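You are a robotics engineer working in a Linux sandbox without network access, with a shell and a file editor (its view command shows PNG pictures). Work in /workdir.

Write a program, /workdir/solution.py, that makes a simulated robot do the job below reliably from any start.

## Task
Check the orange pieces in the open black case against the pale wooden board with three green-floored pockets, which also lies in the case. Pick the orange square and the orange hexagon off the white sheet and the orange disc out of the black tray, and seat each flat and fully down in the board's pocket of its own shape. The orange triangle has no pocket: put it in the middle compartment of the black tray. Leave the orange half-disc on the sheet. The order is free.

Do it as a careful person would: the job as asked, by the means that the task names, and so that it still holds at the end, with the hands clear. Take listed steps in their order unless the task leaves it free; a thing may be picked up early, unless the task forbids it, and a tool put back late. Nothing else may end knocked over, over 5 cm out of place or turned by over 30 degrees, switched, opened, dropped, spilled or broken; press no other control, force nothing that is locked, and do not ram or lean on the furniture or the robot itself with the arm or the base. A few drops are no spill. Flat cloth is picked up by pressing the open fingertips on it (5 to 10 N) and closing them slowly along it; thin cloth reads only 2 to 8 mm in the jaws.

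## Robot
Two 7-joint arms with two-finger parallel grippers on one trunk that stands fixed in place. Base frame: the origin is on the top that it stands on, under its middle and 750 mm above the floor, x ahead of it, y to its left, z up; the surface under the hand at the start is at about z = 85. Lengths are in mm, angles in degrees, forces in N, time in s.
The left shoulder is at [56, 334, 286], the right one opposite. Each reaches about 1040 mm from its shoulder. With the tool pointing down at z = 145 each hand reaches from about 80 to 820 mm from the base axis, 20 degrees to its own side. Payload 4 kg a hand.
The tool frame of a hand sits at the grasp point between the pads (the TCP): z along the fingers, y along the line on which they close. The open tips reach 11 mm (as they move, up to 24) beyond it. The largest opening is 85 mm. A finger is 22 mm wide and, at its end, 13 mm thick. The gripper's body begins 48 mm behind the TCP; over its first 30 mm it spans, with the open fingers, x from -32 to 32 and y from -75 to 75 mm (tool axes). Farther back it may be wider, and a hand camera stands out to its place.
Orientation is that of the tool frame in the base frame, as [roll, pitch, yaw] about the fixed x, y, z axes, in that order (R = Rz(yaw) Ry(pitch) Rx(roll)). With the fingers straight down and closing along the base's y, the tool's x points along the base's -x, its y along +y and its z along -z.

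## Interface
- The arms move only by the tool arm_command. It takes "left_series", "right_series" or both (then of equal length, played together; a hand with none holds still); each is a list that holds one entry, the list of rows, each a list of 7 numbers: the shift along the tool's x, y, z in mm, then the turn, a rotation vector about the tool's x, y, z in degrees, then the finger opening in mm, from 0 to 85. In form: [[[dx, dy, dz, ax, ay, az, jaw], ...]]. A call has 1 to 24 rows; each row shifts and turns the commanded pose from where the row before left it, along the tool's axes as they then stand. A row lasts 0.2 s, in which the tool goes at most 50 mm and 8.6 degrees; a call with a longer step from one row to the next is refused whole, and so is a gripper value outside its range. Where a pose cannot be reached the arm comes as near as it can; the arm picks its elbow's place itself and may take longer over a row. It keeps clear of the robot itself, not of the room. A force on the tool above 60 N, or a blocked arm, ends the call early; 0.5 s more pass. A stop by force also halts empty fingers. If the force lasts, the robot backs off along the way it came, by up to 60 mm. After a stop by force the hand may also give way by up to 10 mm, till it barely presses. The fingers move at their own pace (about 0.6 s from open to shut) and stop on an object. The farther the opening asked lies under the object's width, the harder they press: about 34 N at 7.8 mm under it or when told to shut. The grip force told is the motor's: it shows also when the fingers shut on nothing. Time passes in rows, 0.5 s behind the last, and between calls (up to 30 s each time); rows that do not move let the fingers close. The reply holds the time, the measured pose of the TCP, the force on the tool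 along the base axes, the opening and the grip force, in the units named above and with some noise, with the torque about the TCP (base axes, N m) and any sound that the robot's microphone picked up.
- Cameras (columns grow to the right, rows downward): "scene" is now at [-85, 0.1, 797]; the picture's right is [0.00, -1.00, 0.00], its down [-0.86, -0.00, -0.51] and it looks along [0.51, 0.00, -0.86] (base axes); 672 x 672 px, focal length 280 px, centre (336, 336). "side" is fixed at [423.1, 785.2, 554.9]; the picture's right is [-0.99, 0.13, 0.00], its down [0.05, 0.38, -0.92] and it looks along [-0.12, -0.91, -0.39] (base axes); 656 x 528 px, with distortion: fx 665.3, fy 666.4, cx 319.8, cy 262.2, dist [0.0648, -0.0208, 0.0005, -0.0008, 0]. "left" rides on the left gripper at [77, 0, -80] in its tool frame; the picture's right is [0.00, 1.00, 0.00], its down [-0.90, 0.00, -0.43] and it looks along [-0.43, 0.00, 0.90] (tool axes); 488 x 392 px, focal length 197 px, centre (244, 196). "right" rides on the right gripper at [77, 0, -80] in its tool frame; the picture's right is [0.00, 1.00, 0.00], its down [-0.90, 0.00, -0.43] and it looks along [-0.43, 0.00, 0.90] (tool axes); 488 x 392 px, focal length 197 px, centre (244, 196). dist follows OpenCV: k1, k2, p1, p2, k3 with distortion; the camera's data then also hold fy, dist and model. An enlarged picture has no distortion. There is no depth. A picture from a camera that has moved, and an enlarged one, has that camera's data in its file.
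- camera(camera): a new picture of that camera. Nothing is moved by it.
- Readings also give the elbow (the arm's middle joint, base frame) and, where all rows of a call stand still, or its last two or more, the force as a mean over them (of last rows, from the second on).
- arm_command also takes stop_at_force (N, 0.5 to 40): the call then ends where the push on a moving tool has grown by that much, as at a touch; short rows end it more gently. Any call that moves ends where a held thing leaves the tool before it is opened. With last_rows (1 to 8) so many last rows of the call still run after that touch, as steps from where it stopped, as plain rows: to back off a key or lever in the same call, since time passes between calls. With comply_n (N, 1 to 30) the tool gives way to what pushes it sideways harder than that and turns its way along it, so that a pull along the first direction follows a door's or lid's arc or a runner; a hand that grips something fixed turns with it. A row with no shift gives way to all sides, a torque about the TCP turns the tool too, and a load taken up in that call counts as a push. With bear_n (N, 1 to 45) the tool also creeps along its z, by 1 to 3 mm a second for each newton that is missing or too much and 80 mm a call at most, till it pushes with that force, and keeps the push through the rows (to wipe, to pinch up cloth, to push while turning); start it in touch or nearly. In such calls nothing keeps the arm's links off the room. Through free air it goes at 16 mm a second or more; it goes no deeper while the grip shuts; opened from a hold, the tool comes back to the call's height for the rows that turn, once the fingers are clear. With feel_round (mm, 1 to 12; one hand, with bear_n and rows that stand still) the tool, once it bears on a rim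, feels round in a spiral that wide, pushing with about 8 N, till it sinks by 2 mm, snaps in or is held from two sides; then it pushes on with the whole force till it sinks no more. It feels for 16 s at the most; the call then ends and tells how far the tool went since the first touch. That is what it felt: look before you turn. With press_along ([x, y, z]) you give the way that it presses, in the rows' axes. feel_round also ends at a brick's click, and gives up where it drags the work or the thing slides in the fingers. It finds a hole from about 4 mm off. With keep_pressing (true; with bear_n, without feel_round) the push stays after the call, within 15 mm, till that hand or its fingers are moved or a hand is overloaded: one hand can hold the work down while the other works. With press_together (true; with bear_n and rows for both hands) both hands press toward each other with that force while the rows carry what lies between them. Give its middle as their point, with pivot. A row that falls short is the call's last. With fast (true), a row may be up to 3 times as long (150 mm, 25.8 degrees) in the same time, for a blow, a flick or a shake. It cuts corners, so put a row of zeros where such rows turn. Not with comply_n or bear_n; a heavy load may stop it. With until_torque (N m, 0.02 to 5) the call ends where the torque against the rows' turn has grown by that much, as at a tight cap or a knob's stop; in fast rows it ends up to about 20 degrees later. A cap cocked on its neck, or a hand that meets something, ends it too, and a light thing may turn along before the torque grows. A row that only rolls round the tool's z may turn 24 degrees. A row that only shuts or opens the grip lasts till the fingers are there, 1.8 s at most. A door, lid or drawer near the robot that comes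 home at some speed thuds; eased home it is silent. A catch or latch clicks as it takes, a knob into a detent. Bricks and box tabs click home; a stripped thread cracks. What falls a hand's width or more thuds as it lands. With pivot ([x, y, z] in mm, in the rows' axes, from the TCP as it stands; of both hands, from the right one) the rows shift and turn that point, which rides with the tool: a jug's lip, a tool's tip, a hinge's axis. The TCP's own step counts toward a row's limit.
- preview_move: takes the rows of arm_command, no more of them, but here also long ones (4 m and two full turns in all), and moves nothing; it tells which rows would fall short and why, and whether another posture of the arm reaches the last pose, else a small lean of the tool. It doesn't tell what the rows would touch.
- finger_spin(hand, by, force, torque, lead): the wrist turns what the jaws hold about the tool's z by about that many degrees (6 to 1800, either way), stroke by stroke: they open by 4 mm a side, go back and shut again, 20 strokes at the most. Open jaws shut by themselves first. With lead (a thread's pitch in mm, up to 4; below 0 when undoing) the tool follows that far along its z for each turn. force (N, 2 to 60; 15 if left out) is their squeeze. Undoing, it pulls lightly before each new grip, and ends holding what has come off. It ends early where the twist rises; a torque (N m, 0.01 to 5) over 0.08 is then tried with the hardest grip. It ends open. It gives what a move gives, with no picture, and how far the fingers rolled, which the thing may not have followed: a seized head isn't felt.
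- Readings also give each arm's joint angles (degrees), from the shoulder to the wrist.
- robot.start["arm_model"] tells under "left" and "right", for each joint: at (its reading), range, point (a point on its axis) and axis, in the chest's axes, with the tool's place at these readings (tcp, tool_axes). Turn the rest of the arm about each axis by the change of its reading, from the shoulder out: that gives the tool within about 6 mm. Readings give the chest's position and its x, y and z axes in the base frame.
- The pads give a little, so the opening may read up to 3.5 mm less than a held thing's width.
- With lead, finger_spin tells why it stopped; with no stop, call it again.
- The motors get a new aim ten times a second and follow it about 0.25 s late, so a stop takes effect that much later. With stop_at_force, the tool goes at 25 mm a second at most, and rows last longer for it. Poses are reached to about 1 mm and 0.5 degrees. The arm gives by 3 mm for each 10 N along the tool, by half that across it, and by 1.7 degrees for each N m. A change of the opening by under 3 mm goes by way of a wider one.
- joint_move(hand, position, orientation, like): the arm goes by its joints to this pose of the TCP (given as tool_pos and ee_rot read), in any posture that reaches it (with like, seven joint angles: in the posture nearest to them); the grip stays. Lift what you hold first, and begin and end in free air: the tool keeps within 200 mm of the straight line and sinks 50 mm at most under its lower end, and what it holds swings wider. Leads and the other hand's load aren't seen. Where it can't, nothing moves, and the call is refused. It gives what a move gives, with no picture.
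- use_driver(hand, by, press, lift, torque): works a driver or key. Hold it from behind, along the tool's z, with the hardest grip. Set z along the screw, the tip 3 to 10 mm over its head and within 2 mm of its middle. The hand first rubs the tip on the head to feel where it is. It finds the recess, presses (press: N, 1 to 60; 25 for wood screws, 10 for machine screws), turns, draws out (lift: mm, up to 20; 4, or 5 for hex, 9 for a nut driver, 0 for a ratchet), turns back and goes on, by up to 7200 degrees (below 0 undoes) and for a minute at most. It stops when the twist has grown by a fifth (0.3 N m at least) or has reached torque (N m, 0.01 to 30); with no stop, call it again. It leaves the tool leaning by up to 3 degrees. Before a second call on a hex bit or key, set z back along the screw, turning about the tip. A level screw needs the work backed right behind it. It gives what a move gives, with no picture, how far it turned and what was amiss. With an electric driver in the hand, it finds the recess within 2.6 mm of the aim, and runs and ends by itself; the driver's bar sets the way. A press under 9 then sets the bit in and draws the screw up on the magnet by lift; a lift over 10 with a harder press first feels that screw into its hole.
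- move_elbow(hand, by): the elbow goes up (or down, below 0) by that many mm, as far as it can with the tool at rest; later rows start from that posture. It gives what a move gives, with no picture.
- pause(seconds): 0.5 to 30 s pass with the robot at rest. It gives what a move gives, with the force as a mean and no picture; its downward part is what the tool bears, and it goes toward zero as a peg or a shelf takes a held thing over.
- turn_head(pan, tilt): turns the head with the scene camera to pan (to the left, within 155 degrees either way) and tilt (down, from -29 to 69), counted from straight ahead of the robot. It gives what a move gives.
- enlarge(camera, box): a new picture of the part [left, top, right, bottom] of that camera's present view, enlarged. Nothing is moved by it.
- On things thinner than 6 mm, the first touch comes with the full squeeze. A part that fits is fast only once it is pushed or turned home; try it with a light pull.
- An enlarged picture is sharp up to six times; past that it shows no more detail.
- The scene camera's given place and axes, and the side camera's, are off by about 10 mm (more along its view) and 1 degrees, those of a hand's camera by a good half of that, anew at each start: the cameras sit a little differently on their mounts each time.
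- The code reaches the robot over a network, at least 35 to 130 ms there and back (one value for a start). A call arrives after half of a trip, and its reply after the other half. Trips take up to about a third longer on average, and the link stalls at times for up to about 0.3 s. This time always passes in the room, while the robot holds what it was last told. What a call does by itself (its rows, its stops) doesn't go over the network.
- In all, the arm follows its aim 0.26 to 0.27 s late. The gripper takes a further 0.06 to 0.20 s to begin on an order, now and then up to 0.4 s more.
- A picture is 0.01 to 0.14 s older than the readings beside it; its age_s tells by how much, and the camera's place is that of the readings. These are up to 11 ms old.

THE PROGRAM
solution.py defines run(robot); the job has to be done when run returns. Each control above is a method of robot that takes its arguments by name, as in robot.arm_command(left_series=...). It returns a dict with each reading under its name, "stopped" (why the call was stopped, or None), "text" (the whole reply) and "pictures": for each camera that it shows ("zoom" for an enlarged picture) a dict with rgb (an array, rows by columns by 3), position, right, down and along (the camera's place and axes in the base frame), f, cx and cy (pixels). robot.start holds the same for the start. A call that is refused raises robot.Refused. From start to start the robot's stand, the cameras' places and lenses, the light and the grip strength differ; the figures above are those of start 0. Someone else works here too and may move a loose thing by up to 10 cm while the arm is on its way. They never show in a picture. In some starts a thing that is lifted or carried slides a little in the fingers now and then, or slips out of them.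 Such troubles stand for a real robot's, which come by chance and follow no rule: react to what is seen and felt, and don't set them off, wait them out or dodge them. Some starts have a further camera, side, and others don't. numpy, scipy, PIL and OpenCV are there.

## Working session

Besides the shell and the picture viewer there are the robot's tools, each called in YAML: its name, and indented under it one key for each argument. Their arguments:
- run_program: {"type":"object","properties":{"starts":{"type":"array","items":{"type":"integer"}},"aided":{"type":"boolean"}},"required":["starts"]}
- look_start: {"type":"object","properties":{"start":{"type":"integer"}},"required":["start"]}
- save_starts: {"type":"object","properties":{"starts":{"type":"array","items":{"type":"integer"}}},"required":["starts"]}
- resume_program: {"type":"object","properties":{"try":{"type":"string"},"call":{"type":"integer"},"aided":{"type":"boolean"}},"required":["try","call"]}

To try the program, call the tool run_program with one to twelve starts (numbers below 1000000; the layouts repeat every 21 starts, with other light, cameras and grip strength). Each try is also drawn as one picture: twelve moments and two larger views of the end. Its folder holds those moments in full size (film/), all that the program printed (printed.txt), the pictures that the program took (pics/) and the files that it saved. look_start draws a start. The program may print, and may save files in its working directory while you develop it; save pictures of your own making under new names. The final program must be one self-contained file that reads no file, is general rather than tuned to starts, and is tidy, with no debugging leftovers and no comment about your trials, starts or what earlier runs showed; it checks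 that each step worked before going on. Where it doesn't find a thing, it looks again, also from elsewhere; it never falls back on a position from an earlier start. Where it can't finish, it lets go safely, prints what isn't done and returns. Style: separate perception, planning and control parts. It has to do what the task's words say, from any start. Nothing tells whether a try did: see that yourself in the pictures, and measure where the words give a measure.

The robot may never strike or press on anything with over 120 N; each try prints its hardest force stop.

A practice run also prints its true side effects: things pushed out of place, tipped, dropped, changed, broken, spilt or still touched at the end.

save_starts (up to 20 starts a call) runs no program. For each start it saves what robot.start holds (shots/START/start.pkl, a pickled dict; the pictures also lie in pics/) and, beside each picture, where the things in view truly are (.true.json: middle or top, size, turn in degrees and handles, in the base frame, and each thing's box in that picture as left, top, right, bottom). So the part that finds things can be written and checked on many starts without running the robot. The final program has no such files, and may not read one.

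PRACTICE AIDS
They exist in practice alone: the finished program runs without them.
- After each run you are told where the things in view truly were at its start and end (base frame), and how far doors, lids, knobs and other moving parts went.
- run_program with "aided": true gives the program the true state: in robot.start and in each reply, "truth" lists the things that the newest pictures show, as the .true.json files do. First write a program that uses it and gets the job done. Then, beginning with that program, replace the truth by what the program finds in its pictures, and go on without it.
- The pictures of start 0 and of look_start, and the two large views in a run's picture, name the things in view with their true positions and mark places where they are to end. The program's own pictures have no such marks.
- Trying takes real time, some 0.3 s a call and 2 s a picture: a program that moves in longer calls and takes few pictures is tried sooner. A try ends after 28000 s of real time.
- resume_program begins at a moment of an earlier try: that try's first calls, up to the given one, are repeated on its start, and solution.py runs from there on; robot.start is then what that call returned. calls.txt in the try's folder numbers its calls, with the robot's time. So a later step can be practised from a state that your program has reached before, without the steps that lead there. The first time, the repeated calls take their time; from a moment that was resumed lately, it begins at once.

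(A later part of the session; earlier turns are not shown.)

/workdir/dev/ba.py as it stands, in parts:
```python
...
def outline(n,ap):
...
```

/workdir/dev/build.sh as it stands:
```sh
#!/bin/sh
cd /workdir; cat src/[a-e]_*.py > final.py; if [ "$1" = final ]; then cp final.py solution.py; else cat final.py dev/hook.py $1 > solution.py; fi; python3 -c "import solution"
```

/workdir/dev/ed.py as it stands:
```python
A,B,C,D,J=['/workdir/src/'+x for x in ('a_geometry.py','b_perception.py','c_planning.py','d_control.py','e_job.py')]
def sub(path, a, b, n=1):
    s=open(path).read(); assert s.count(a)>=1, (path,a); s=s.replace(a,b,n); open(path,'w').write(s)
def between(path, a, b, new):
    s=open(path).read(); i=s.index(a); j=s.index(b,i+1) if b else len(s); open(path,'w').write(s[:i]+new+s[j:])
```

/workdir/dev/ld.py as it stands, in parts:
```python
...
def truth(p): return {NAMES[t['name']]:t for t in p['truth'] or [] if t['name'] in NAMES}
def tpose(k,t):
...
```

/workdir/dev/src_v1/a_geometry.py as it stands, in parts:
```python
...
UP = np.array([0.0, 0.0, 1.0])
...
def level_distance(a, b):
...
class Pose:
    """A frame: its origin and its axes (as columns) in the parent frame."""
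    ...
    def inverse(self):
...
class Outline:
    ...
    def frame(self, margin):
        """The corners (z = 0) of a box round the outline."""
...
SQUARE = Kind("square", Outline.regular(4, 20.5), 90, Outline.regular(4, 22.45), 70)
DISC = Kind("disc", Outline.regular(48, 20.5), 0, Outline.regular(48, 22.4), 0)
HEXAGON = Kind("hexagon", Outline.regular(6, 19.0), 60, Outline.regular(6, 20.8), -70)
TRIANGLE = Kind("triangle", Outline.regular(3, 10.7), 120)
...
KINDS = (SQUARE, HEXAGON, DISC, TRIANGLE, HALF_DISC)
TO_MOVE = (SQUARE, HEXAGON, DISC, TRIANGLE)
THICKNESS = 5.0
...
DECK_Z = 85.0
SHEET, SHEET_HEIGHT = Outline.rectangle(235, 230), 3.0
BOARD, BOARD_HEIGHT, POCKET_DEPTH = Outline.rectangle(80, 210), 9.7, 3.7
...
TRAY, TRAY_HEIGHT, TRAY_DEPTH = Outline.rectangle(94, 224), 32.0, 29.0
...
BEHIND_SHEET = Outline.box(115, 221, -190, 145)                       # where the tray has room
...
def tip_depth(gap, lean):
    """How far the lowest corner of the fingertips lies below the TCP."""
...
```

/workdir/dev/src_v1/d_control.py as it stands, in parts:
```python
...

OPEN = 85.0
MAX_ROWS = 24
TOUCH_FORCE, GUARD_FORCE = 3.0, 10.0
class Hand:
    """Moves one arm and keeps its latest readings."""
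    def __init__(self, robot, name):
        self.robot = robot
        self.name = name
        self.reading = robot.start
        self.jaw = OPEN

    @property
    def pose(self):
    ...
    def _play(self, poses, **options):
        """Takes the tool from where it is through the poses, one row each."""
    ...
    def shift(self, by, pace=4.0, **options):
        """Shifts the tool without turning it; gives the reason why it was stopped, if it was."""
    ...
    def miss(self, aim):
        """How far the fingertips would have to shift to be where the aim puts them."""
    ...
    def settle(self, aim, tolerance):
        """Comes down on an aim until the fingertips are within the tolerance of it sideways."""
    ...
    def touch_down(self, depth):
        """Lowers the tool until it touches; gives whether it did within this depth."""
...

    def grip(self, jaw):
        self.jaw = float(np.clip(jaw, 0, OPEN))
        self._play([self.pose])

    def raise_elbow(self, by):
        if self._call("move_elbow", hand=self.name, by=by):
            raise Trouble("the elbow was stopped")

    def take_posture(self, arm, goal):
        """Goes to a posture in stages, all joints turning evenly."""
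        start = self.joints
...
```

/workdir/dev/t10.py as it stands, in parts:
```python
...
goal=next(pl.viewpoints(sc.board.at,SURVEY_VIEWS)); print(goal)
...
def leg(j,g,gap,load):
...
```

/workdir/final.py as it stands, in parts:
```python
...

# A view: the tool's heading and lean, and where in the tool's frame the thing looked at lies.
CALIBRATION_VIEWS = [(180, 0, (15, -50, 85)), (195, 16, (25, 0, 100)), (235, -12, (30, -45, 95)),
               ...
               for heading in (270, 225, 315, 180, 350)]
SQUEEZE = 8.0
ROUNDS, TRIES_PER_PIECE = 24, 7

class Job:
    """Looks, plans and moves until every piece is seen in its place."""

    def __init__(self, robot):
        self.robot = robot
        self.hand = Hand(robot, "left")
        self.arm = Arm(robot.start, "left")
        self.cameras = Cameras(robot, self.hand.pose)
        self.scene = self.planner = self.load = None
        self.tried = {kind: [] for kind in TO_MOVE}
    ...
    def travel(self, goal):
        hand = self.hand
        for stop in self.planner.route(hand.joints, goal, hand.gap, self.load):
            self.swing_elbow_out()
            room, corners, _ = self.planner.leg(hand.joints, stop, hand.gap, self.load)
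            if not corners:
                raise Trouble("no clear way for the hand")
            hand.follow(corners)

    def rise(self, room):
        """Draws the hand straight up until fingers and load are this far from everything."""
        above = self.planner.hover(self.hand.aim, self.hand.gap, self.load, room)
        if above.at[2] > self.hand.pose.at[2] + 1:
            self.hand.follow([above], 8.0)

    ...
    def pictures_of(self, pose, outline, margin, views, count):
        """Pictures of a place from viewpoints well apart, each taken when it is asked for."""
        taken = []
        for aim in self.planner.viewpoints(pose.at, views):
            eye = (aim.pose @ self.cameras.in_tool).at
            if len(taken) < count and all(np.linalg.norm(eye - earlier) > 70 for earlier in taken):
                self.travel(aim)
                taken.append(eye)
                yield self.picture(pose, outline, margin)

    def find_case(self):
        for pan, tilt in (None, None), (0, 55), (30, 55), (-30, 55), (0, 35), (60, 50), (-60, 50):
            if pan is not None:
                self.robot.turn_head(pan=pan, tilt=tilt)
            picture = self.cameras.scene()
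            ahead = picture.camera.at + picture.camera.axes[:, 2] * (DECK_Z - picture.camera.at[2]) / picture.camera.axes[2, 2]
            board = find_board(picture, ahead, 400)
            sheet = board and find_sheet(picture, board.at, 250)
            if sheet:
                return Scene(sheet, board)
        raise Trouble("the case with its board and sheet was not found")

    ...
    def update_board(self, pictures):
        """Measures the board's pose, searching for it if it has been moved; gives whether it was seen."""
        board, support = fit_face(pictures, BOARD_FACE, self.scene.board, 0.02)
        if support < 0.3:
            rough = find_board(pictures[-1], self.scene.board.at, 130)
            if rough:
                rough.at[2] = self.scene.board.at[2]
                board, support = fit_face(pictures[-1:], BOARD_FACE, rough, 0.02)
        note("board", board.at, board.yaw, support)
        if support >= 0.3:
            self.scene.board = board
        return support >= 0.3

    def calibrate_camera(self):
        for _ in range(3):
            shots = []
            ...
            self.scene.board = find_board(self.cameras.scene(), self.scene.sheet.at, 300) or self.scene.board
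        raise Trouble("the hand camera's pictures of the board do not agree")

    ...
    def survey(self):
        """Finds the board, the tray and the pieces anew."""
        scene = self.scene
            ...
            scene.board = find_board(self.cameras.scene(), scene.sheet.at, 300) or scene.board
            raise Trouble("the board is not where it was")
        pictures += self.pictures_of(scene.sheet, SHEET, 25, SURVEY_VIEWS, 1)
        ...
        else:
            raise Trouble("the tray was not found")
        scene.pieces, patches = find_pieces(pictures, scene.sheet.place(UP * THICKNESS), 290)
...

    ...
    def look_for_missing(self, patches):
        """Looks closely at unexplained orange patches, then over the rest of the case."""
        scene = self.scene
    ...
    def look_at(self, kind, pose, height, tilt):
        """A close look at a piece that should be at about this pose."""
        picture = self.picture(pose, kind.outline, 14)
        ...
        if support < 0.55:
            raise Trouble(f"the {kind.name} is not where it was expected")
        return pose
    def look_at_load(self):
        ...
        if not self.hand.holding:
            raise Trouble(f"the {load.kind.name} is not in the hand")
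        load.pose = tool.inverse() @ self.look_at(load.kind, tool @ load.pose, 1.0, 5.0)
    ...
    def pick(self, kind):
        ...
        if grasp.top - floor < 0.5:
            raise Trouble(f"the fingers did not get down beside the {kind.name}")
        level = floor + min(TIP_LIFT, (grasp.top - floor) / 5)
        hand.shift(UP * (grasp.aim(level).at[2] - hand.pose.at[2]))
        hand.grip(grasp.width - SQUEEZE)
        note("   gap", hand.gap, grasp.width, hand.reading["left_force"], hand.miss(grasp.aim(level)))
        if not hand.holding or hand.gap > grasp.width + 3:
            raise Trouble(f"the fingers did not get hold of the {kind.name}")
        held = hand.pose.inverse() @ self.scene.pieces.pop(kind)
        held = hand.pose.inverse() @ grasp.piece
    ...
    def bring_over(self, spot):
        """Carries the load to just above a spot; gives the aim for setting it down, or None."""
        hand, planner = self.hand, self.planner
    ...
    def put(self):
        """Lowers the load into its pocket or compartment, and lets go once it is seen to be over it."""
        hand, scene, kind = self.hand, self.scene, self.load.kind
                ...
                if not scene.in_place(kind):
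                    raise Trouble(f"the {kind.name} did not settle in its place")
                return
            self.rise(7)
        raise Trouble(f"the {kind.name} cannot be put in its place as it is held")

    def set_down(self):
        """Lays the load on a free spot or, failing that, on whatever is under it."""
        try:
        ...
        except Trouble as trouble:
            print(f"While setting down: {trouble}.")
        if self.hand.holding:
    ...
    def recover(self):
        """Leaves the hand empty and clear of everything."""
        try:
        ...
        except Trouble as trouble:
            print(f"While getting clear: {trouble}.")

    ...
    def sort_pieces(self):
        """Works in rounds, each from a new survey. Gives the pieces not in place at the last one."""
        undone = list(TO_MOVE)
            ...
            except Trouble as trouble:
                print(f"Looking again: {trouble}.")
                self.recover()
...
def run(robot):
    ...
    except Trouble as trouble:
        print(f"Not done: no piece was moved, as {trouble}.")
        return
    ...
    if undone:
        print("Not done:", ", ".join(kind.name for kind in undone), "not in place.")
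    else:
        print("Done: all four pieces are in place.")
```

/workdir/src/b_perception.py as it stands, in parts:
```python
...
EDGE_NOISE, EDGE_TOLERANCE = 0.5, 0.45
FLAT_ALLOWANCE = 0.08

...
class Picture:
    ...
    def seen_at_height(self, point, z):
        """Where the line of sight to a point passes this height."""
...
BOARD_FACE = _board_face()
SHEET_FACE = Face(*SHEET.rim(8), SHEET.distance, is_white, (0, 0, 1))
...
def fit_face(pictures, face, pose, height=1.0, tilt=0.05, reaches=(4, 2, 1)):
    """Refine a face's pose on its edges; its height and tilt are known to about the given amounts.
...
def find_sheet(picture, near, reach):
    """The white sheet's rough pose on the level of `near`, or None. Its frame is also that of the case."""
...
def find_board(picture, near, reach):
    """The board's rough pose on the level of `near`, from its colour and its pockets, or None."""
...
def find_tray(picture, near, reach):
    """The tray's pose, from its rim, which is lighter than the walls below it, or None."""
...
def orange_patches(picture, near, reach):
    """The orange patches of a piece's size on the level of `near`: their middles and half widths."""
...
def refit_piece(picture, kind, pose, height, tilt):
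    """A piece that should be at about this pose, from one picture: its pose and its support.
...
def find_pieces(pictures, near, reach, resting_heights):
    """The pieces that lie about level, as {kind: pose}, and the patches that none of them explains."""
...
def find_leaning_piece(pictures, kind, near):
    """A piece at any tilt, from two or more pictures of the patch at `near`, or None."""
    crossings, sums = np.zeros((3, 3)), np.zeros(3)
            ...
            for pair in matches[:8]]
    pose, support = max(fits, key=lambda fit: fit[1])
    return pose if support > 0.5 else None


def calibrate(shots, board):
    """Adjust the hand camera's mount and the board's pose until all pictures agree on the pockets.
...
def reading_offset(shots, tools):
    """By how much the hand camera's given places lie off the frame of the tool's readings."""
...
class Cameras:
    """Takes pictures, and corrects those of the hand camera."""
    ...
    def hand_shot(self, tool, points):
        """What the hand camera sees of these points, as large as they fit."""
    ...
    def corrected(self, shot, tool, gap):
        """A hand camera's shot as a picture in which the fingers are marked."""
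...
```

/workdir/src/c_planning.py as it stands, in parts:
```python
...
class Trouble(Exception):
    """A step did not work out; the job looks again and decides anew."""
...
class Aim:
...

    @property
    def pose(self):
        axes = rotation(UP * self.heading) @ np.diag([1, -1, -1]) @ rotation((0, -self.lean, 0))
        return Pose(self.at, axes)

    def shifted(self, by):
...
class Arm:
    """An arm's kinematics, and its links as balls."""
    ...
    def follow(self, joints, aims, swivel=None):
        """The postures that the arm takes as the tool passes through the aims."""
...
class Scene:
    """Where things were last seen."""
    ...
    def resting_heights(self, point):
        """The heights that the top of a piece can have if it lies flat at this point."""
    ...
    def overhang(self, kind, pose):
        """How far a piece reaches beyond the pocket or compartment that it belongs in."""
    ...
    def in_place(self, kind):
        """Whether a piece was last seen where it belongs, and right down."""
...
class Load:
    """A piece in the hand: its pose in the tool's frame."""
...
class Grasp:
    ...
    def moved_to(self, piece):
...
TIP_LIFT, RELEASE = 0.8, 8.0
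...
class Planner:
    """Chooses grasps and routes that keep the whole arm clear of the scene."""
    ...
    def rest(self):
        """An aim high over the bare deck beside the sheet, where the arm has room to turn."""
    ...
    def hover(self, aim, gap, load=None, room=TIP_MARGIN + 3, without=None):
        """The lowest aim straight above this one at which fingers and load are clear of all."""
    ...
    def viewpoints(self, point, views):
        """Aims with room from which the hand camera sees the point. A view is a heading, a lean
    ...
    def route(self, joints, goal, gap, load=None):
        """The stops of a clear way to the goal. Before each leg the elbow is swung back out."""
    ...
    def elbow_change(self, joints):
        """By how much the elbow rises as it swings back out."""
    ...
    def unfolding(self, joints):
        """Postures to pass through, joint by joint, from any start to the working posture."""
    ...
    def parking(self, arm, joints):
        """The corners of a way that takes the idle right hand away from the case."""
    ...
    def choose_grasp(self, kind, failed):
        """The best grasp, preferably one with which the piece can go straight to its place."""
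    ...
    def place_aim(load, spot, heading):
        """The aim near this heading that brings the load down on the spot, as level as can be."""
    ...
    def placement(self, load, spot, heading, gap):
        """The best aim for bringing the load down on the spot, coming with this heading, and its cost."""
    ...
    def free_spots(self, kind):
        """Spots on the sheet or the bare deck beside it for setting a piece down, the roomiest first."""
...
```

```bash
cd /workdir && cat > src/e_job.py <<'EOF'


# ==================================================================================================
# The job
# ==================================================================================================

# A view: the tool's heading and lean, and where in the tool's frame the thing looked at lies.
CALIBRATION_VIEWS = [(180, 0, (15, -50, 85)), (195, 16, (25, 0, 100)), (235, -12, (30, -45, 95)),
                     (270, 0, (35, -45, 100)), (270, -20, (35, 45, 105)), (300, -14, (30, -35, 90)),
                     (335, 0, (25, 35, 90))]
SURVEY_VIEWS = [(heading, lean, (25, 0, 130)) for lean in (-20, -10, 0)
                for heading in (270, 240, 300, 210, 330, 180)]
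CLOSE_VIEWS = [(heading, lean, (25, aside, 85)) for heading in (270, 240, 300, 210, 330, 180, 355)
               for lean in (-20, 10, -5, -30) for aside in (-45, 45)]
HEAD_VIEWS = [(0, 55), (30, 55), (-30, 55), (0, 35), (60, 50), (-60, 50)]
SEARCH_AREAS = [(-100, 220), (100, 200), (-100, -90), (100, -80), (-250, 40)]  # from the sheet
SQUEEZE = 8.0
ROUNDS, TRIES_PER_PIECE = 40, 10


class Job:
    """Looks, plans and moves until every piece is seen in its place."""

    def __init__(self, robot):
        self.robot = robot
        self.hand = Hand(robot, "left")
        self.arm = Arm(robot.start, "left")
        self.cameras = Cameras(robot, self.hand.pose)
        self.scene = self.planner = self.load = None
        self.tried = {kind: [] for kind in TO_MOVE}

    # ---- moving

    def swing_elbow_out(self):
        change = self.planner.elbow_change(self.hand.joints)
        if change:
            self.hand.raise_elbow(change)

    def travel(self, goal):
        hand = self.hand
        for stop in self.planner.route(hand.joints, goal, hand.gap, self.load):
            self.swing_elbow_out()
            _, corners, _ = self.planner.leg(hand.joints, stop, hand.gap, self.load)
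            if not corners:
                raise Trouble("no clear way for the hand")
            hand.follow(corners)

    def rise(self, room):
        """Draws the hand straight up until fingers and load are this far from everything."""
        above = self.planner.hover(self.hand.aim, self.hand.gap, self.load, room)
        if above.at[2] > self.hand.pose.at[2] + 1:
            self.hand.follow([above], 8.0)

    # ---- looking

    def picture(self, pose, outline, margin):
        shot = self.cameras.hand_shot(self.hand.pose, pose.place(outline.frame(margin)))
        return self.cameras.corrected(shot, self.hand.pose, self.hand.gap)

    def pictures_of(self, pose, outline, margin, views, count):
        """Pictures of a place from viewpoints well apart, each taken when it is asked for."""
        taken = []
        for aim in self.planner.viewpoints(pose.at, views):
            eye = (aim.pose @ self.cameras.in_tool).at
            if all(np.linalg.norm(eye - earlier) > 70 for earlier in taken):
                self.travel(aim)
                if self.hand.jaw < OPEN:
                    self.hand.grip(OPEN)
                taken.append(eye)
                yield self.picture(pose, outline, margin)
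                if len(taken) == count:
                    return

    def find_case(self):
        for view in None, *HEAD_VIEWS:
            if view:
                self.robot.turn_head(pan=view[0], tilt=view[1])
            picture = self.cameras.scene()
            ahead = picture.seen_at_height(picture.camera.place(UP), DECK_Z + BOARD_HEIGHT)
            board = find_board(picture, ahead, 400)
            sheet = board and find_sheet(picture, board.at - UP * (BOARD_HEIGHT - SHEET_HEIGHT), 250)
            if sheet:
                return Scene(sheet, board)
        raise Trouble("the case with its board and sheet was not found")

    def update_sheet(self, picture):
        rough = find_sheet(picture, self.scene.sheet.at, 40)
        if rough:
            sheet, support = fit_face([picture], SHEET_FACE, rough, 0.02, 0.01, (7, 4, 2))
            self.scene.sheet = sheet if support > 0.3 else self.scene.sheet
            note("sheet", sheet.at, sheet.yaw, support)

    def update_board(self, pictures):
        """Measures the board's pose, searching for it if it has been moved; gives whether it was seen."""
        board, support = fit_face(pictures, BOARD_FACE, self.scene.board, 0.02)
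        if support < 0.3:
            rough = find_board(pictures[-1], self.scene.board.at, 130)
            if rough:
                board, support = fit_face(pictures[-1:], BOARD_FACE, rough, 0.02)
        note("board", board.at, board.yaw, support)
        if support >= 0.3:
            self.scene.board = board
        return support >= 0.3

    def find_board_from_head(self):
        self.scene.board = find_board(self.cameras.scene(), self.scene.board.at, 400) or self.scene.board

    def calibrate_camera(self):
        scene = self.scene
        for _ in range(3):
            shots, tools = [], []
            for aim in self.planner.viewpoints(scene.board.at, CALIBRATION_VIEWS):
                self.travel(aim)
                tools.append(self.hand.pose)
                shots.append(self.cameras.hand_shot(tools[-1], scene.board.place(BOARD.frame(15))))
            mount, board, supports = calibrate(shots, scene.board)
            note("cal", mount, board.at, board.yaw, np.array(supports))
            if sum(support > 0.6 for support in supports) >= max(3, len(shots) - 1):
                self.cameras.mount, self.cameras.offset = mount, reading_offset(shots, tools)
                scene.board = Pose.level(board.at - self.cameras.offset, board.yaw)
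                scene.sheet.at[2] = scene.board.at[2] - BOARD_HEIGHT + SHEET_HEIGHT
                return
            self.find_board_from_head()
        raise Trouble("the hand camera's pictures of the board do not agree")

    def get_ready(self):
        self.scene = self.find_case()
        self.planner = Planner(self.arm, self.scene)
        for posture in self.planner.unfolding(self.hand.joints):
            self.hand.take_posture(self.arm, posture)
        self.update_sheet(self.picture(self.scene.sheet, SHEET, 50))
        right = Hand(self.robot, "right")
        right.follow(self.planner.parking(Arm(self.robot.start, "right"), right.joints), 15.0)
        self.calibrate_camera()

    def survey(self):
        """Finds the board, the tray and the pieces anew."""
        scene = self.scene
        pictures = list(self.pictures_of(scene.board, BOARD, 25, SURVEY_VIEWS, 2))
        if not self.update_board(pictures):
            self.find_board_from_head()
            raise Trouble("the board is not where it was")
        pictures += self.pictures_of(scene.sheet, SHEET, 25, SURVEY_VIEWS, 1)
        self.update_sheet(pictures[-1])
        behind = scene.tray or scene.sheet @ Pose([*BEHIND_SHEET.corners.mean(axis=0), TRAY_HEIGHT - SHEET_HEIGHT])
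        for picture in self.pictures_of(behind, TRAY, 45, SURVEY_VIEWS, 3):
            pictures.append(picture)
            tray = find_tray(picture, behind, 60)
            if tray:
                scene.tray = tray
                note("tray", tray.at, tray.yaw)
                break
        else:
            raise Trouble("the tray was not found")
        scene.pieces, patches = find_pieces(pictures, scene.sheet.place(UP * THICKNESS), 290, scene.resting_heights)
        note_pieces(scene)
        for kind, pose in list(scene.pieces.items()):
            if kind in TO_MOVE and pose.tilt > FLAT:
                self.inspect(pose.at, [kind])
        self.look_for_missing(patches)

    def missing(self):
        return [kind for kind in TO_MOVE if kind not in self.scene.pieces]

    def look_for_missing(self, patches):
        """Looks closely at unexplained orange patches, then over the rest of the case."""
        scene, seen = self.scene, []
        for place in None, *SEARCH_AREAS:
            if place and self.missing():
                area = scene.sheet @ Pose((*place, THICKNESS))
                patches = [middle for picture in self.pictures_of(area, SHEET, 60, SURVEY_VIEWS, 1)
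                           for middle, _ in orange_patches(picture, area.at, 200)]
            for middle in patches:
                known = seen + [pose.at for pose in scene.pieces.values()]
                if self.missing() and all(level_distance(middle, other) > 18 for other in known):
                    seen.append(middle)
                    self.inspect(middle, self.missing())

    def inspect(self, point, kinds):
        """Looks closely, from several sides, for one of these pieces near a point."""
        pictures = list(self.pictures_of(Pose(point), SQUARE.outline, 25, CLOSE_VIEWS, 3))
        level = find_pieces(pictures, point, 50, self.scene.resting_heights)[0]
        found = {kind: level[kind] for kind in kinds if kind in level}
        if not found and len(pictures) > 1:
            fits = {kind: find_leaning_piece(pictures, kind, point) for kind in kinds}
            kind = max(fits, key=lambda kind: fits[kind][1])
            found = {kind: fits[kind][0]} if fits[kind][1] > 0.5 else {}
        self.scene.pieces.update(found)
        note("inspected", point, len(pictures), [kind.name for kind in found])
        note_pieces(self.scene, found)

    def look_at(self, kind, pose, height, tilt):
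        """A close look at a piece that should be at about this pose."""
        pose, support = refit_piece(self.picture(pose, kind.outline, 14), kind, pose, height, tilt)
        note("   look", kind.name, pose.at, pose.yaw, pose.tilt, support)
        if support < 0.55:
            raise Trouble(f"the {kind.name} is not where it was expected")
        return pose

    def look_at_load(self):
        load, tool = self.load, self.hand.pose
        if not self.hand.holding:
            raise Trouble(f"the {load.kind.name} is not in the hand")
        load.pose = tool.inverse() @ self.look_at(load.kind, tool @ load.pose, 0.7, 1.5)

    # ---- taking and putting

    def pick(self, kind):
        hand, planner = self.hand, self.planner
        grasp = planner.choose_grasp(kind, self.tried[kind])
        note("GRASP", kind.name, grasp.heading, grasp.lean, grasp.offset, grasp.spare)
        self.tried[kind].append(grasp)
        hand.grip(grasp.opening)
        self.travel(planner.hover(grasp.aim(planner.floor(grasp)), grasp.opening, room=10))
        self.swing_elbow_out()
        grasp = grasp.moved_to(self.look_at(kind, grasp.piece, 0.2, 0.2))
        floor = planner.floor(grasp)
        hand.settle(grasp.aim(floor + 4), 0.8)
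        if hand.touch_down(8):
            note("   floor", floor, hand.pose.at[2] - tip_depth(hand.gap, hand.aim.lean), hand.miss(grasp.aim(floor)))
            floor = hand.pose.at[2] - tip_depth(hand.gap, hand.aim.lean)
        if grasp.top - floor < 0.5:
            raise Trouble(f"the fingers did not get down beside the {kind.name}")
        level = floor + min(TIP_LIFT, (grasp.top - floor) / 5)
        hand.shift(UP * (grasp.aim(level).at[2] - hand.pose.at[2]))
        hand.grip(grasp.width - SQUEEZE)
        note("   gap", hand.gap, grasp.width, hand.reading["left_force"], hand.miss(grasp.aim(level)))
        if not hand.holding or hand.gap > grasp.width + 3:
            raise Trouble(f"the fingers did not get hold of the {kind.name}")
        del self.scene.pieces[kind]
        self.load = Load(kind, hand.pose.inverse() @ grasp.piece)
        self.load.pose.at[1] = -grasp.middle
        self.rise(10)
        self.look_at_load()

    def bring_over(self, spot):
        """Carries the load to just above a spot; gives the aim for setting it down, or None."""
        hand, planner = self.hand, self.planner
        _, aim = planner.placement(self.load, spot, hand.aim.heading, hand.gap)
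        if aim:
            self.travel(planner.hover(aim, hand.gap, self.load, 7))
            self.swing_elbow_out()
            self.look_at_load()
        return aim

    def let_go(self):
        """Opens the fingers a little and draws the hand up."""
        self.scene.pieces[self.load.kind] = self.hand.pose @ self.load.pose
        self.load = None
        self.hand.grip(self.hand.gap + RELEASE)
        self.rise(12)

    def put(self):
        """Lowers the load into its pocket or compartment, and lets go once it is seen to be over it."""
        hand, scene, kind = self.hand, self.scene, self.load.kind
        planned = None
        for _ in range(6):
            aim = planned and self.planner.place_aim(self.load, scene.goal(kind), planned.heading)
            if not aim or np.linalg.norm(aim.at - planned.at) > 8 or abs(aim.lean - planned.lean) > 3:
                planned = self.bring_over(scene.goal(kind))
                if not planned:
                    break
                if kind.pocket and not self.update_board([self.picture(scene.board, BOARD, 0)]):
                    raise Trouble("the board is not where it was")
                continue
            if kind.pocket and (aim.pose @ self.load.pose).tilt > 9:
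                break
            hand.settle(aim.shifted(UP * 3), 0.5 if kind.pocket else 1.5)
            touched = hand.touch_down(12)
            self.look_at_load()
            pose = hand.pose @ self.load.pose
            note("   down", touched, hand.miss(aim), scene.overhang(kind, pose))
            if touched and scene.overhang(kind, pose) < -0.25 and hand.miss(aim)[2] > -7:
                self.let_go()
                resting = Pose.level([*pose.at[:2], min(scene.resting_heights(pose.at))], pose.yaw)
                scene.pieces[kind] = self.look_at(kind, resting, 0.3, 0.2)
                if not scene.in_place(kind):
                    raise Trouble(f"the {kind.name} did not settle in its place")
                return
            self.rise(7)
        raise Trouble(f"the {kind.name} cannot be put in its place as it is held")

    def set_down(self):
        """Lays the load on a free spot or, failing that, on whatever is under it."""
        try:
            self.rise(7)
            for spot in self.planner.free_spots(self.load.kind):
                _, aim = self.planner.placement(self.load, spot, self.hand.aim.heading, self.hand.gap)
                if aim:
                    self.travel(self.planner.hover(aim, self.hand.gap, self.load, 7))
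                    break
        except Trouble as trouble:
            print(f"While setting down: {trouble}.")
        if self.hand.holding:
            self.hand.touch_down(120)
            self.let_go()

    def recover(self):
        """Leaves the hand empty and clear of everything."""
        try:
            if self.load and self.hand.holding:
                self.set_down()
            self.load = None
            if self.hand.squeezing:
                self.hand.grip(self.hand.gap + RELEASE)
            self.rise(15)
        except Trouble as trouble:
            print(f"While getting clear: {trouble}.")

    def withdraw(self):
        try:
            self.travel(self.planner.rest())
        except Trouble as trouble:
            print(f"While drawing back: {trouble}.")

    # ---- the whole

    def sort_pieces(self):
        """Works in rounds, each from a new survey. Gives the pieces not in place at the last one."""
        undone = list(TO_MOVE)
        for _ in range(ROUNDS):
            try:
                self.survey()
                undone = [kind for kind in TO_MOVE if not self.scene.in_place(kind)]
                feasible = [kind for kind in undone
                            if kind in self.scene.pieces and len(self.tried[kind]) < TRIES_PER_PIECE]
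                if not feasible:
                    break
                for kind in sorted(feasible, key=lambda kind: len(self.tried[kind]) // 2):
                    self.pick(kind)
                    self.put()
            except Trouble as trouble:
                print(f"Looking again: {trouble}.")
                self.recover()
        return undone


def note(*items):
    with np.printoptions(precision=1, suppress=True, linewidth=200):
        print(*(round(item, 2) if isinstance(item, float) else item for item in items))


def note_pieces(scene, kinds=None):
    for kind, pose in scene.pieces.items():
        if kinds is None or kind in kinds:
            note(" ", kind.name, pose.at, pose.yaw, pose.tilt, kind in TO_MOVE and scene.in_place(kind))


def run(robot):
    job = Job(robot)
    try:
        job.get_ready()
    except Trouble as trouble:
        print(f"Not done: no piece was moved, as {trouble}.")
        return
    undone = job.sort_pieces()
    job.withdraw()
    if undone:
        print("Not done:", ", ".join(kind.name for kind in undone), "not in place.")
    else:
        print("Done: all four pieces are in place.")
EOF
cat > /tmp/e2.py <<'EOF'
import sys; sys.path.insert(0,'/workdir/dev')
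from ed import *
sub(A,'TO_MOVE = (SQUARE, HEXAGON, DISC, TRIANGLE)','TO_MOVE = (SQUARE, HEXAGON, TRIANGLE, DISC)')
sub(B,'FLAT_ALLOWANCE = 0.08','FLAT, FLAT_ALLOWANCE = 0.3, 0.08')
sub(B,'''    """A piece at any tilt, from two or more pictures of the patch at `near`, or None."""''','''    """A piece at any tilt, from two or more pictures of the patch at `near`: its pose and support."""''')
sub(B,'''    pose, support = max(fits, key=lambda fit: fit[1])
    return pose if support > 0.5 else None
''','''    return max(fits, key=lambda fit: fit[1])
''')
sub(D,'''    @property
    def holding(self):
        return self.gap > self.jaw + 3
''','''    @property
    def holding(self):
        return self.gap > self.jaw + 3
''')
sub(D,'''        self.jaw = OPEN
''','''        self.jaw = OPEN
        self.squeezing = False
''')
sub(D,'''    def grip(self, jaw):
        self.jaw = float(np.clip(jaw, 0, OPEN))
        self._play([self.pose])
''','''    def grip(self, jaw):
        self.jaw, self.squeezing = float(np.clip(jaw, 0, OPEN)), False
        self._play([self.pose])

    def squeeze(self, width):
        """Closes the fingers firmly on a thing of this width; gives whether they hold it."""
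        self.grip(width - SQUEEZE)
        self.squeezing = True
        return self.holding and self.gap < width + 3
''')
sub(D,'OPEN = 85.0\n','OPEN, SQUEEZE = 85.0, 8.0\n')
sub(J,'SQUEEZE = 8.0\n','')
sub(J,'''        hand.grip(grasp.width - SQUEEZE)
        note("   gap", hand.gap, grasp.width, hand.reading["left_force"], hand.miss(grasp.aim(level)))
        if not hand.holding or hand.gap > grasp.width + 3:
            raise Trouble(f"the fingers did not get hold of the {kind.name}")
''','''        if not hand.squeeze(grasp.width):
            raise Trouble(f"the fingers did not get hold of the {kind.name}")
        note("   gap", hand.gap, grasp.width, hand.reading["left_force"], hand.miss(grasp.aim(level)))
''')
EOF
python3 /tmp/e2.py && dev/build.sh && cat > dev/t11.py <<'EOF'
# re-run the surveys of recorded tries
from ld import *
import time
for r in sys.argv[1:]:
    d=load(r); sc=None
    idx=[i for i,p in enumerate(d['S']) if p['tag'].endswith('survey/pictures_of')]
    groups=[idx[i:i+4] for i in range(0,len(idx),4)]
    for g in groups:
        ps=[d['P'][i] for i in g]
        b,s=fit_face(ps[:2],BOARD_FACE,sc.board if sc else d['board'],0.02)
        sh=find_sheet(ps[2],b.at+[171,-20,-6.7],40); sh,s2=fit_face([ps[2]],SHEET_FACE,sh,0.02,0.01,(7,4,2))
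        tr=find_tray(ps[3],sh@Pose((168,0,29)),60)
        sc=Scene(sh,b,tr); t=time.time()
        sc.pieces,pat=find_pieces(ps,sh.place(UP*5),290,sc.resting_heights)
        T={}
        for i in g: T.update(truth(d['S'][i]))
        print(g,b.at,round(s,2),round(s2,2),len(pat),round(time.time()-t,1))
        for k,t in T.items():
            p=sc.pieces.get(k); tp=tpose(k,t)
            print('   ',k.name[:4],t['centre'],t['tilt'],'->',p and (p.at-tp.at,round(p.tilt,1),k in TO_MOVE and sc.in_place(k)))
        for k in sc.pieces:
            if k not in T: print('    EXTRA',k.name,sc.pieces[k].at)
EOF
cd dev && python3 t11.py 008_start0 008_start2; python3 t10.py
```

```text
[9, 10, 11, 12] [278.87  20.12  94.32] 1.0 1.0 1 1.4
    tria [510.0, 55.0, 91.0] 0 -> (array([ 1.12,  0.55, -5.52]), 2.7, False)
    squa [431.0, 25.0, 91.0] 0 -> (array([-0.11,  0.12, -1.68]), 2.2, False)
    disc [621.0, 69.0, 92.0] 0 -> (array([-0.07,  0.13, -1.37]), 0.0, False)
    hexa [399.0, -60.0, 91.0] 0 -> (array([ 0.45,  0.39, -0.5 ]), 0.0, False)
    half [487.0, -24.0, 91.0] 0 -> (array([ 0.75,  0.4 , -0.66]), 0.0, False)
[21, 22, 23, 24] [278.78  20.11  94.32] 0.95 0.94 3 1.5
    tria [509.0, 54.0, 91.0] 0 -> (array([ 0.75,  0.4 , -0.35]), 0.0, False)
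    squa [279.0, 90.0, 94.0] 0 -> None
    disc [621.0, 69.0, 92.0] 0 -> (array([-0.  ,  0.02, -1.37]), 0.0, False)
    hexa [330.0, -52.0, 95.0] 12 -> (array([ 0.87, -0.17, -0.89]), 10.3, False)
    half [487.0, -24.0, 91.0] 0 -> (array([ 0.2 ,  0.11, -0.6 ]), 0.0, False)
[31, 32, 33, 34] [278.78  20.1   94.31] 0.94 0.94 3 1.5
    tria [509.0, 54.0, 91.0] 0 -> (array([ 0.84,  0.48, -0.38]), 0.0, False)
    squa [279.0, 90.0, 94.0] 0 -> None
    disc [621.0, 69.0, 92.0] 0 -> (array([ 0.05,  0.03, -1.38]), 0.0, False)
    hexa [330.0, -52.0, 95.0] 12 -> (array([ 0.89, -0.09, -0.86]), 10.2, False)
    half [487.0, -24.0, 91.0] 0 -> (array([ 0.14,  0.4 , -0.49]), 0.0, False)
[40, 41, 42, 43] [278.88  20.06  94.31] 0.78 0.94 3 1.7
    tria [509.0, 54.0, 91.0] 0 -> (array([ 0.91,  0.4 , -0.37]), 0.0, False)
    squa [279.0, 90.0, 94.0] 0 -> None
    disc [283.0, 22.0, 96.0] 7 -> (array([-0.15,  0.21,  1.25]), 0.0, False)
    hexa [330.0, -52.0, 95.0] 12 -> (array([ 0.98, -0.27, -1.02]), 10.1, False)
    half [487.0, -24.0, 91.0] 0 -> (array([ 0.37,  0.09, -0.58]), 0.0, False)
[48, 49, 50, 51] [278.87  17.63  94.32] 0.72 0.95 0 1.9
    tria [509.0, 54.0, 91.0] 0 -> (array([ 0.88,  0.46, -0.35]), 0.0, False)
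    squa [279.0, 86.0, 94.0] 0 -> (array([-0.06, -0.2 , -0.31]), 0.0, np.True_)
    disc [281.0, 19.0, 96.0] 6 -> (array([ 0.4 , -0.18,  1.26]), 0.0, False)
    hexa [331.0, -54.0, 94.0] 11 -> (array([0.64, 0.49, 0.85]), 7.9, False)
    half [487.0, -24.0, 91.0] 0 -> (array([ 0.33,  0.16, -0.57]), 0.0, False)
[59, 60, 61, 62] [278.74  17.43  94.32] 0.92 0.94 0 3.2
    tria [448.0, 89.0, 91.0] 0 -> (array([-0.67, -0.07, -0.33]), 0.0, False)
    squa [279.0, 86.0, 94.0] 0 -> (array([-0.1 , -0.13, -0.39]), 0.0, np.True_)
    disc [278.0, 17.0, 94.0] 0 -> (array([ 0.6 , -0.14, -0.39]), 0.0, np.True_)
    hexa [332.0, -54.0, 94.0] 11 -> (array([-0.41,  0.36,  0.7 ]), 7.5, False)
    half [487.0, -24.0, 91.0] 0 -> (array([ 0.46,  0.27, -0.59]), 0.0, False)
[65, 66, 67, 68] [278.63  17.37  94.32] 0.92 0.95 2 2.3
    tria [449.0, 158.0, 88.0] 0 -> None
    squa [279.0, 86.0, 94.0] 0 -> (array([-0.21, -0.27, -0.47]), 0.0, np.True_)
    disc [278.0, 17.0, 94.0] 0 -> (array([ 0.49, -0.16, -0.41]), 0.0, np.True_)
    hexa [332.0, -54.0, 94.0] 11 -> (array([-0.28,  0.27,  0.15]), 9.8, False)
    half [487.0, -24.0, 91.0] 0 -> (array([-0.03, -0.16, -1.45]), 1.1, False)
[74, 75, 76, 77] [278.93  17.53  94.32] 0.91 1.0 1 1.7
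    tria [462.0, 165.0, 88.0] 0 -> None
    squa [279.0, 86.0, 94.0] 0 -> (array([ 0.04, -0.12, -0.39]), 0.0, np.True_)
    disc [279.0, 17.0, 94.0] 0 -> (array([-0.25, -0.04, -0.39]), 0.0, np.True_)
    hexa [445.0, 170.0, 91.0] 10 -> None
    half [487.0, -24.0, 91.0] 0 -> (array([ 0.14,  0.32, -0.53]), 0.0, False)
[92, 93, 94, 95] [278.62  17.23  94.32] 0.83 1.0 0 1.8
    tria [462.0, 165.0, 88.0] 0 -> None
    squa [279.0, 86.0, 94.0] 0 -> (array([-0.22, -0.24, -0.51]), 0.0, np.True_)
    disc [279.0, 17.0, 94.0] 0 -> (array([-0.48, -0.13, -0.41]), 0.0, np.True_)
    hexa [277.0, -53.0, 94.0] 0 -> (array([ 0.4 , -0.39, -0.49]), 0.0, np.True_)
    half [487.0, -24.0, 91.0] 0 -> (array([ 0.08,  0.22, -0.49]), 0.0, False)
[9, 10, 11, 12] [228.41  20.31  94.58] 1.0 1.0 0 1.7
    tria [460.0, 55.0, 91.0] 0 -> (array([ 0.01, -0.45,  0.54]), 4.0, False)
    squa [381.0, 25.0, 91.0] 0 -> (array([-0.43,  0.  , -0.86]), 2.7, False)
    disc [571.0, 69.0, 92.0] 0 -> (array([-0.17,  0.11, -1.11]), 0.0, False)
    hexa [349.0, -60.0, 91.0] 0 -> (array([-0.16,  0.4 , -0.19]), 0.0, False)
    half [437.0, -24.0, 91.0] 0 -> (array([ 0.29,  0.18, -0.33]), 0.0, False)
[22, 23, 24, 25] [228.33  20.2   94.58] 0.85 1.0 3 1.9
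    tria [460.0, 55.0, 91.0] 0 -> (array([-0.33, -0.25, -1.23]), 1.8, False)
    squa [228.0, 91.0, 94.0] 0 -> None
    disc [571.0, 69.0, 92.0] 0 -> (array([-0.22,  0.12, -1.12]), 0.0, False)
    hexa [360.0, 39.0, 91.0] 0 -> (array([-0.13,  0.02,  0.77]), 4.4, False)
    half [438.0, -24.0, 91.0] 0 -> (array([-0.26,  0.5 , -0.34]), 0.0, False)
[32, 33, 34, 35] [228.25  20.15  94.58] 0.86 1.0 3 1.4
    tria [460.0, 55.0, 91.0] 0 -> (array([-0.18, -0.24, -0.3 ]), 0.0, False)
    squa [228.0, 91.0, 94.0] 0 -> None
    disc [571.0, 69.0, 92.0] 0 -> (array([-0.49,  0.02, -1.12]), 0.0, False)
    hexa [360.0, 39.0, 91.0] 0 -> (array([-0.19,  0.08,  0.79]), 4.7, False)
    half [438.0, -24.0, 91.0] 0 -> (array([-0.46,  0.66, -0.22]), 0.0, False)
[43, 44, 45, 46] [229.33  24.44  94.58] 0.69 1.0 0 1.9
    tria [460.0, 55.0, 91.0] 0 -> (array([-0.52, -0.2 , -1.6 ]), 1.6, False)
    squa [229.0, 95.0, 94.0] 0 -> (array([-0.55, -0.04, -0.27]), 0.0, np.True_)
    disc [231.0, 26.0, 94.0] 0 -> (array([-0.91, -0.08, -0.19]), 0.0, np.True_)
    hexa [360.0, 39.0, 91.0] 0 -> (array([-0.37, -0.16,  1.02]), 4.4, False)
    half [438.0, -24.0, 91.0] 0 -> (array([-0.56,  0.61, -0.28]), 0.0, False)
[48, 49, 50, 51] [229.49  24.81  94.58] 0.7 1.0 3 1.9
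    tria [460.0, 55.0, 91.0] 0 -> (array([ 0.41, -0.23,  0.71]), 4.3, False)
    squa [229.0, 95.0, 94.0] 0 -> None
    disc [231.0, 26.0, 94.0] 0 -> (array([-0.77,  0.28, -0.21]), 0.0, np.True_)
    hexa [360.0, 39.0, 91.0] 0 -> (array([-0.62, -0.07, -1.32]), 2.9, False)
    half [438.0, -24.0, 91.0] 0 -> (array([-0.35,  0.48, -0.3 ]), 0.0, False)
[56, 57, 58, 59] [229.31  24.63  94.58] 0.69 1.0 3 1.4
    tria [460.0, 55.0, 91.0] 0 -> (array([ 0.37, -0.2 ,  0.98]), 4.2, False)
    squa [229.0, 95.0, 94.0] 0 -> None
    disc [231.0, 26.0, 94.0] 0 -> (array([-0.92,  0.08, -0.18]), 0.0, np.True_)
    hexa [360.0, 39.0, 91.0] 0 -> (array([-0.27, -0.04,  0.89]), 4.5, False)
    half [438.0, -24.0, 91.0] 0 -> (array([-0.44,  0.54, -0.22]), 0.0, False)
[69, 70, 71, 72] [229.44  24.58  94.58] 0.66 1.0 0 2.0
    tria [460.0, 55.0, 91.0] 0 -> (array([-0.46, -0.17, -1.47]), 1.2, False)
    squa [229.0, 95.0, 94.0] 0 -> (array([-0.48,  0.26, -0.34]), 0.0, np.True_)
    disc [231.0, 26.0, 94.0] 0 -> (array([-0.86, -0.  , -0.13]), 0.0, np.True_)
    hexa [230.0, -46.0, 94.0] 0 -> (array([-0.57, -0.19, -0.1 ]), 0.0, np.True_)
    half [438.0, -24.0, 91.0] 0 -> (array([-0.44,  0.69, -0.23]), 0.0, False)
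[74, 75, 76, 77] [229.53  24.62  94.58] 0.66 1.0 3 1.9
    tria [460.0, 55.0, 91.0] 0 -> (array([-0.38, -0.37, -0.95]), 1.0, False)
    squa [229.0, 95.0, 94.0] 0 -> None
    disc [231.0, 26.0, 94.0] 0 -> (array([-0.74,  0.06, -0.08]), 0.0, np.True_)
    hexa [230.0, -46.0, 94.0] 0 -> (array([-0.48, -0.05, -0.04]), 0.0, np.True_)
    half [438.0, -24.0, 91.0] 0 -> (array([-0.33,  0.4 , -0.31]), 0.0, False)
[82, 83, 84, 85] [229.56  24.6   94.59] 0.65 1.0 0 1.9
    tria [460.0, 55.0, 91.0] 0 -> (array([-0.46, -0.39, -1.09]), 2.3, False)
    squa [229.0, 95.0, 94.0] 0 -> (array([-0.29,  0.08, -0.14]), 0.0, np.True_)
    disc [231.0, 26.0, 94.0] 0 -> (array([-0.72,  0.06, -0.13]), 0.0, np.True_)
    hexa [230.0, -46.0, 94.0] 0 -> (array([-0.46, -0.12, -0.06]), 0.0, np.True_)
    half [438.0, -24.0, 91.0] 0 -> (array([-0.42,  0.37, -0.27]), 0.0, False)
[612.4    1.06 151.41] 74.07277554988627 27.554129024759362
2 7 27.554129024759362
12 16 38.318144771345516
Aim(at=array([279.5 ,  84.35, 208.21]), heading=270, lean=-20)
  leg [612.4    1.06 151.41] -> Aim(at=array([445.95,  42.71, 179.81]), heading=np.float64(270.30579601201555), lean=np.float64(-9.387455168805545)) -21.9 3
  leg [612.4    1.06 151.41] -> Aim(at=array([466.02,  69.86, 151.41]), heading=np.float64(270.61159202403115), lean=np.float64(1.2250896623889083)) -34.5 1
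  leg [612.4    1.06 151.41] -> Aim(at=array([466.02,  69.86, 151.41]), heading=np.float64(270.4586940180234), lean=np.float64(-4.081182753208319)) -19.1 1
  leg [612.4    1.06 151.41] -> Aim(at=array([466.02,  69.86, 151.41]), heading=np.float64(270.30579601201555), lean=np.float64(-9.387455168805545)) -8.8 1
  leg [612.4    1.06 151.41] -> Aim(at=array([443.68,   9.8 , 151.41]), heading=np.float64(270.61159202403115), lean=np.float64(1.2250896623889083)) -49.8 1
  leg [612.4    1.06 151.41] -> Aim(at=array([443.68,   9.8 , 151.41]), heading=np.float64(270.4586940180234), lean=np.float64(-4.081182753208319)) -42.2 1
  leg [612.4    1.06 151.41] -> Aim(at=array([443.68,   9.8 , 151.41]), heading=np.float64(270.30579601201555), lean=np.float64(-9.387455168805545)) -37.8 1
  leg [612.4    1.06 151.41] -> Aim(at=array([520.99,  80.  , 151.41]), heading=np.float64(270.61159202403115), lean=np.float64(1.2250896623889083)) -11.1 1
  leg [612.4    1.06 151.41] -> Aim(at=array([520.99,  80.  , 151.41]), heading=np.float64(270.4586940180234), lean=np.float64(-4.081182753208319)) -4.2 1
  leg [612.4    1.06 151.41] -> Aim(at=array([520.99,  80.  , 151.41]), heading=np.float64(270.30579601201555), lean=np.float64(-9.387455168805545)) 1.2 1
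  leg [612.4    1.06 151.41] -> Aim(at=array([589.66, 129.37, 151.41]), heading=np.float64(270.61159202403115), lean=np.float64(1.2250896623889083)) 24.9 1
  leg [589.66 129.37 151.41] -> Aim(at=array([434.58, 106.86, 179.81]), heading=np.float64(270.30579929665015), lean=np.float64(-9.387448363252446)) 41.7 1
  leg [434.58 106.86 179.81] -> Aim(at=array([279.5 ,  84.35, 208.21]), heading=270, lean=-20) 55.4 1
```

```bash
cd /workdir && python3 dev/mont.py runs/008_start2 "[22,23,24,25]" 2 && cat dev/t9.py
```

```text
from ld import *
d=load('008_start0')
ims=[]
def show(i,kind,pose,h,t):
    P=d['P'][i]; face=PIECE_FACES[kind]
    fit,s=fit_face([P],face,pose,h,t,(5,3,2,1))
    print(i,fit.at,round(fit.yaw,1),round(fit.tilt,1),s)
    e=find_edges(P,face,fit,1)
    c=P.pixels(fit.at); r=int(30/P.pixel_size(fit.at)); k=480/(2*r)
    M=np.float32([[k,0,240-k*c[0]],[0,k,240-k*c[1]]])
    im=cv2.warpAffine(d['pics'][i]['rgb'],M,(480,480),flags=cv2.INTER_CUBIC)
    f=lambda p:(p*k+M[:,2])
    for z,col in ((0,(0,255,0)),(-5,(0,120,255))):
        cv2.polylines(im,[np.int32(f(P.pixels(fit.place(kind.outline.ring(z))))*16)],True,col,1,cv2.LINE_AA,4)
    for p in f(e): cv2.circle(im,tuple(np.int32(p*16)),32,(255,0,255),-1,cv2.LINE_AA,4)
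    ims.append(im)
for i,k in ((100,TRIANGLE),(101,TRIANGLE),(102,TRIANGLE),(39,DISC),(53,DISC),(54,DISC),(73,HEXAGON),(86,HEXAGON),(87,HEXAGON)): show(i,k,tpose(k,truth(d['pics'][i])[k]),2,10)
cv2.imwrite('../m1.png',np.vstack([np.hstack(ims[i:i+3]) for i in (0,3,6)])[...,::-1])
```

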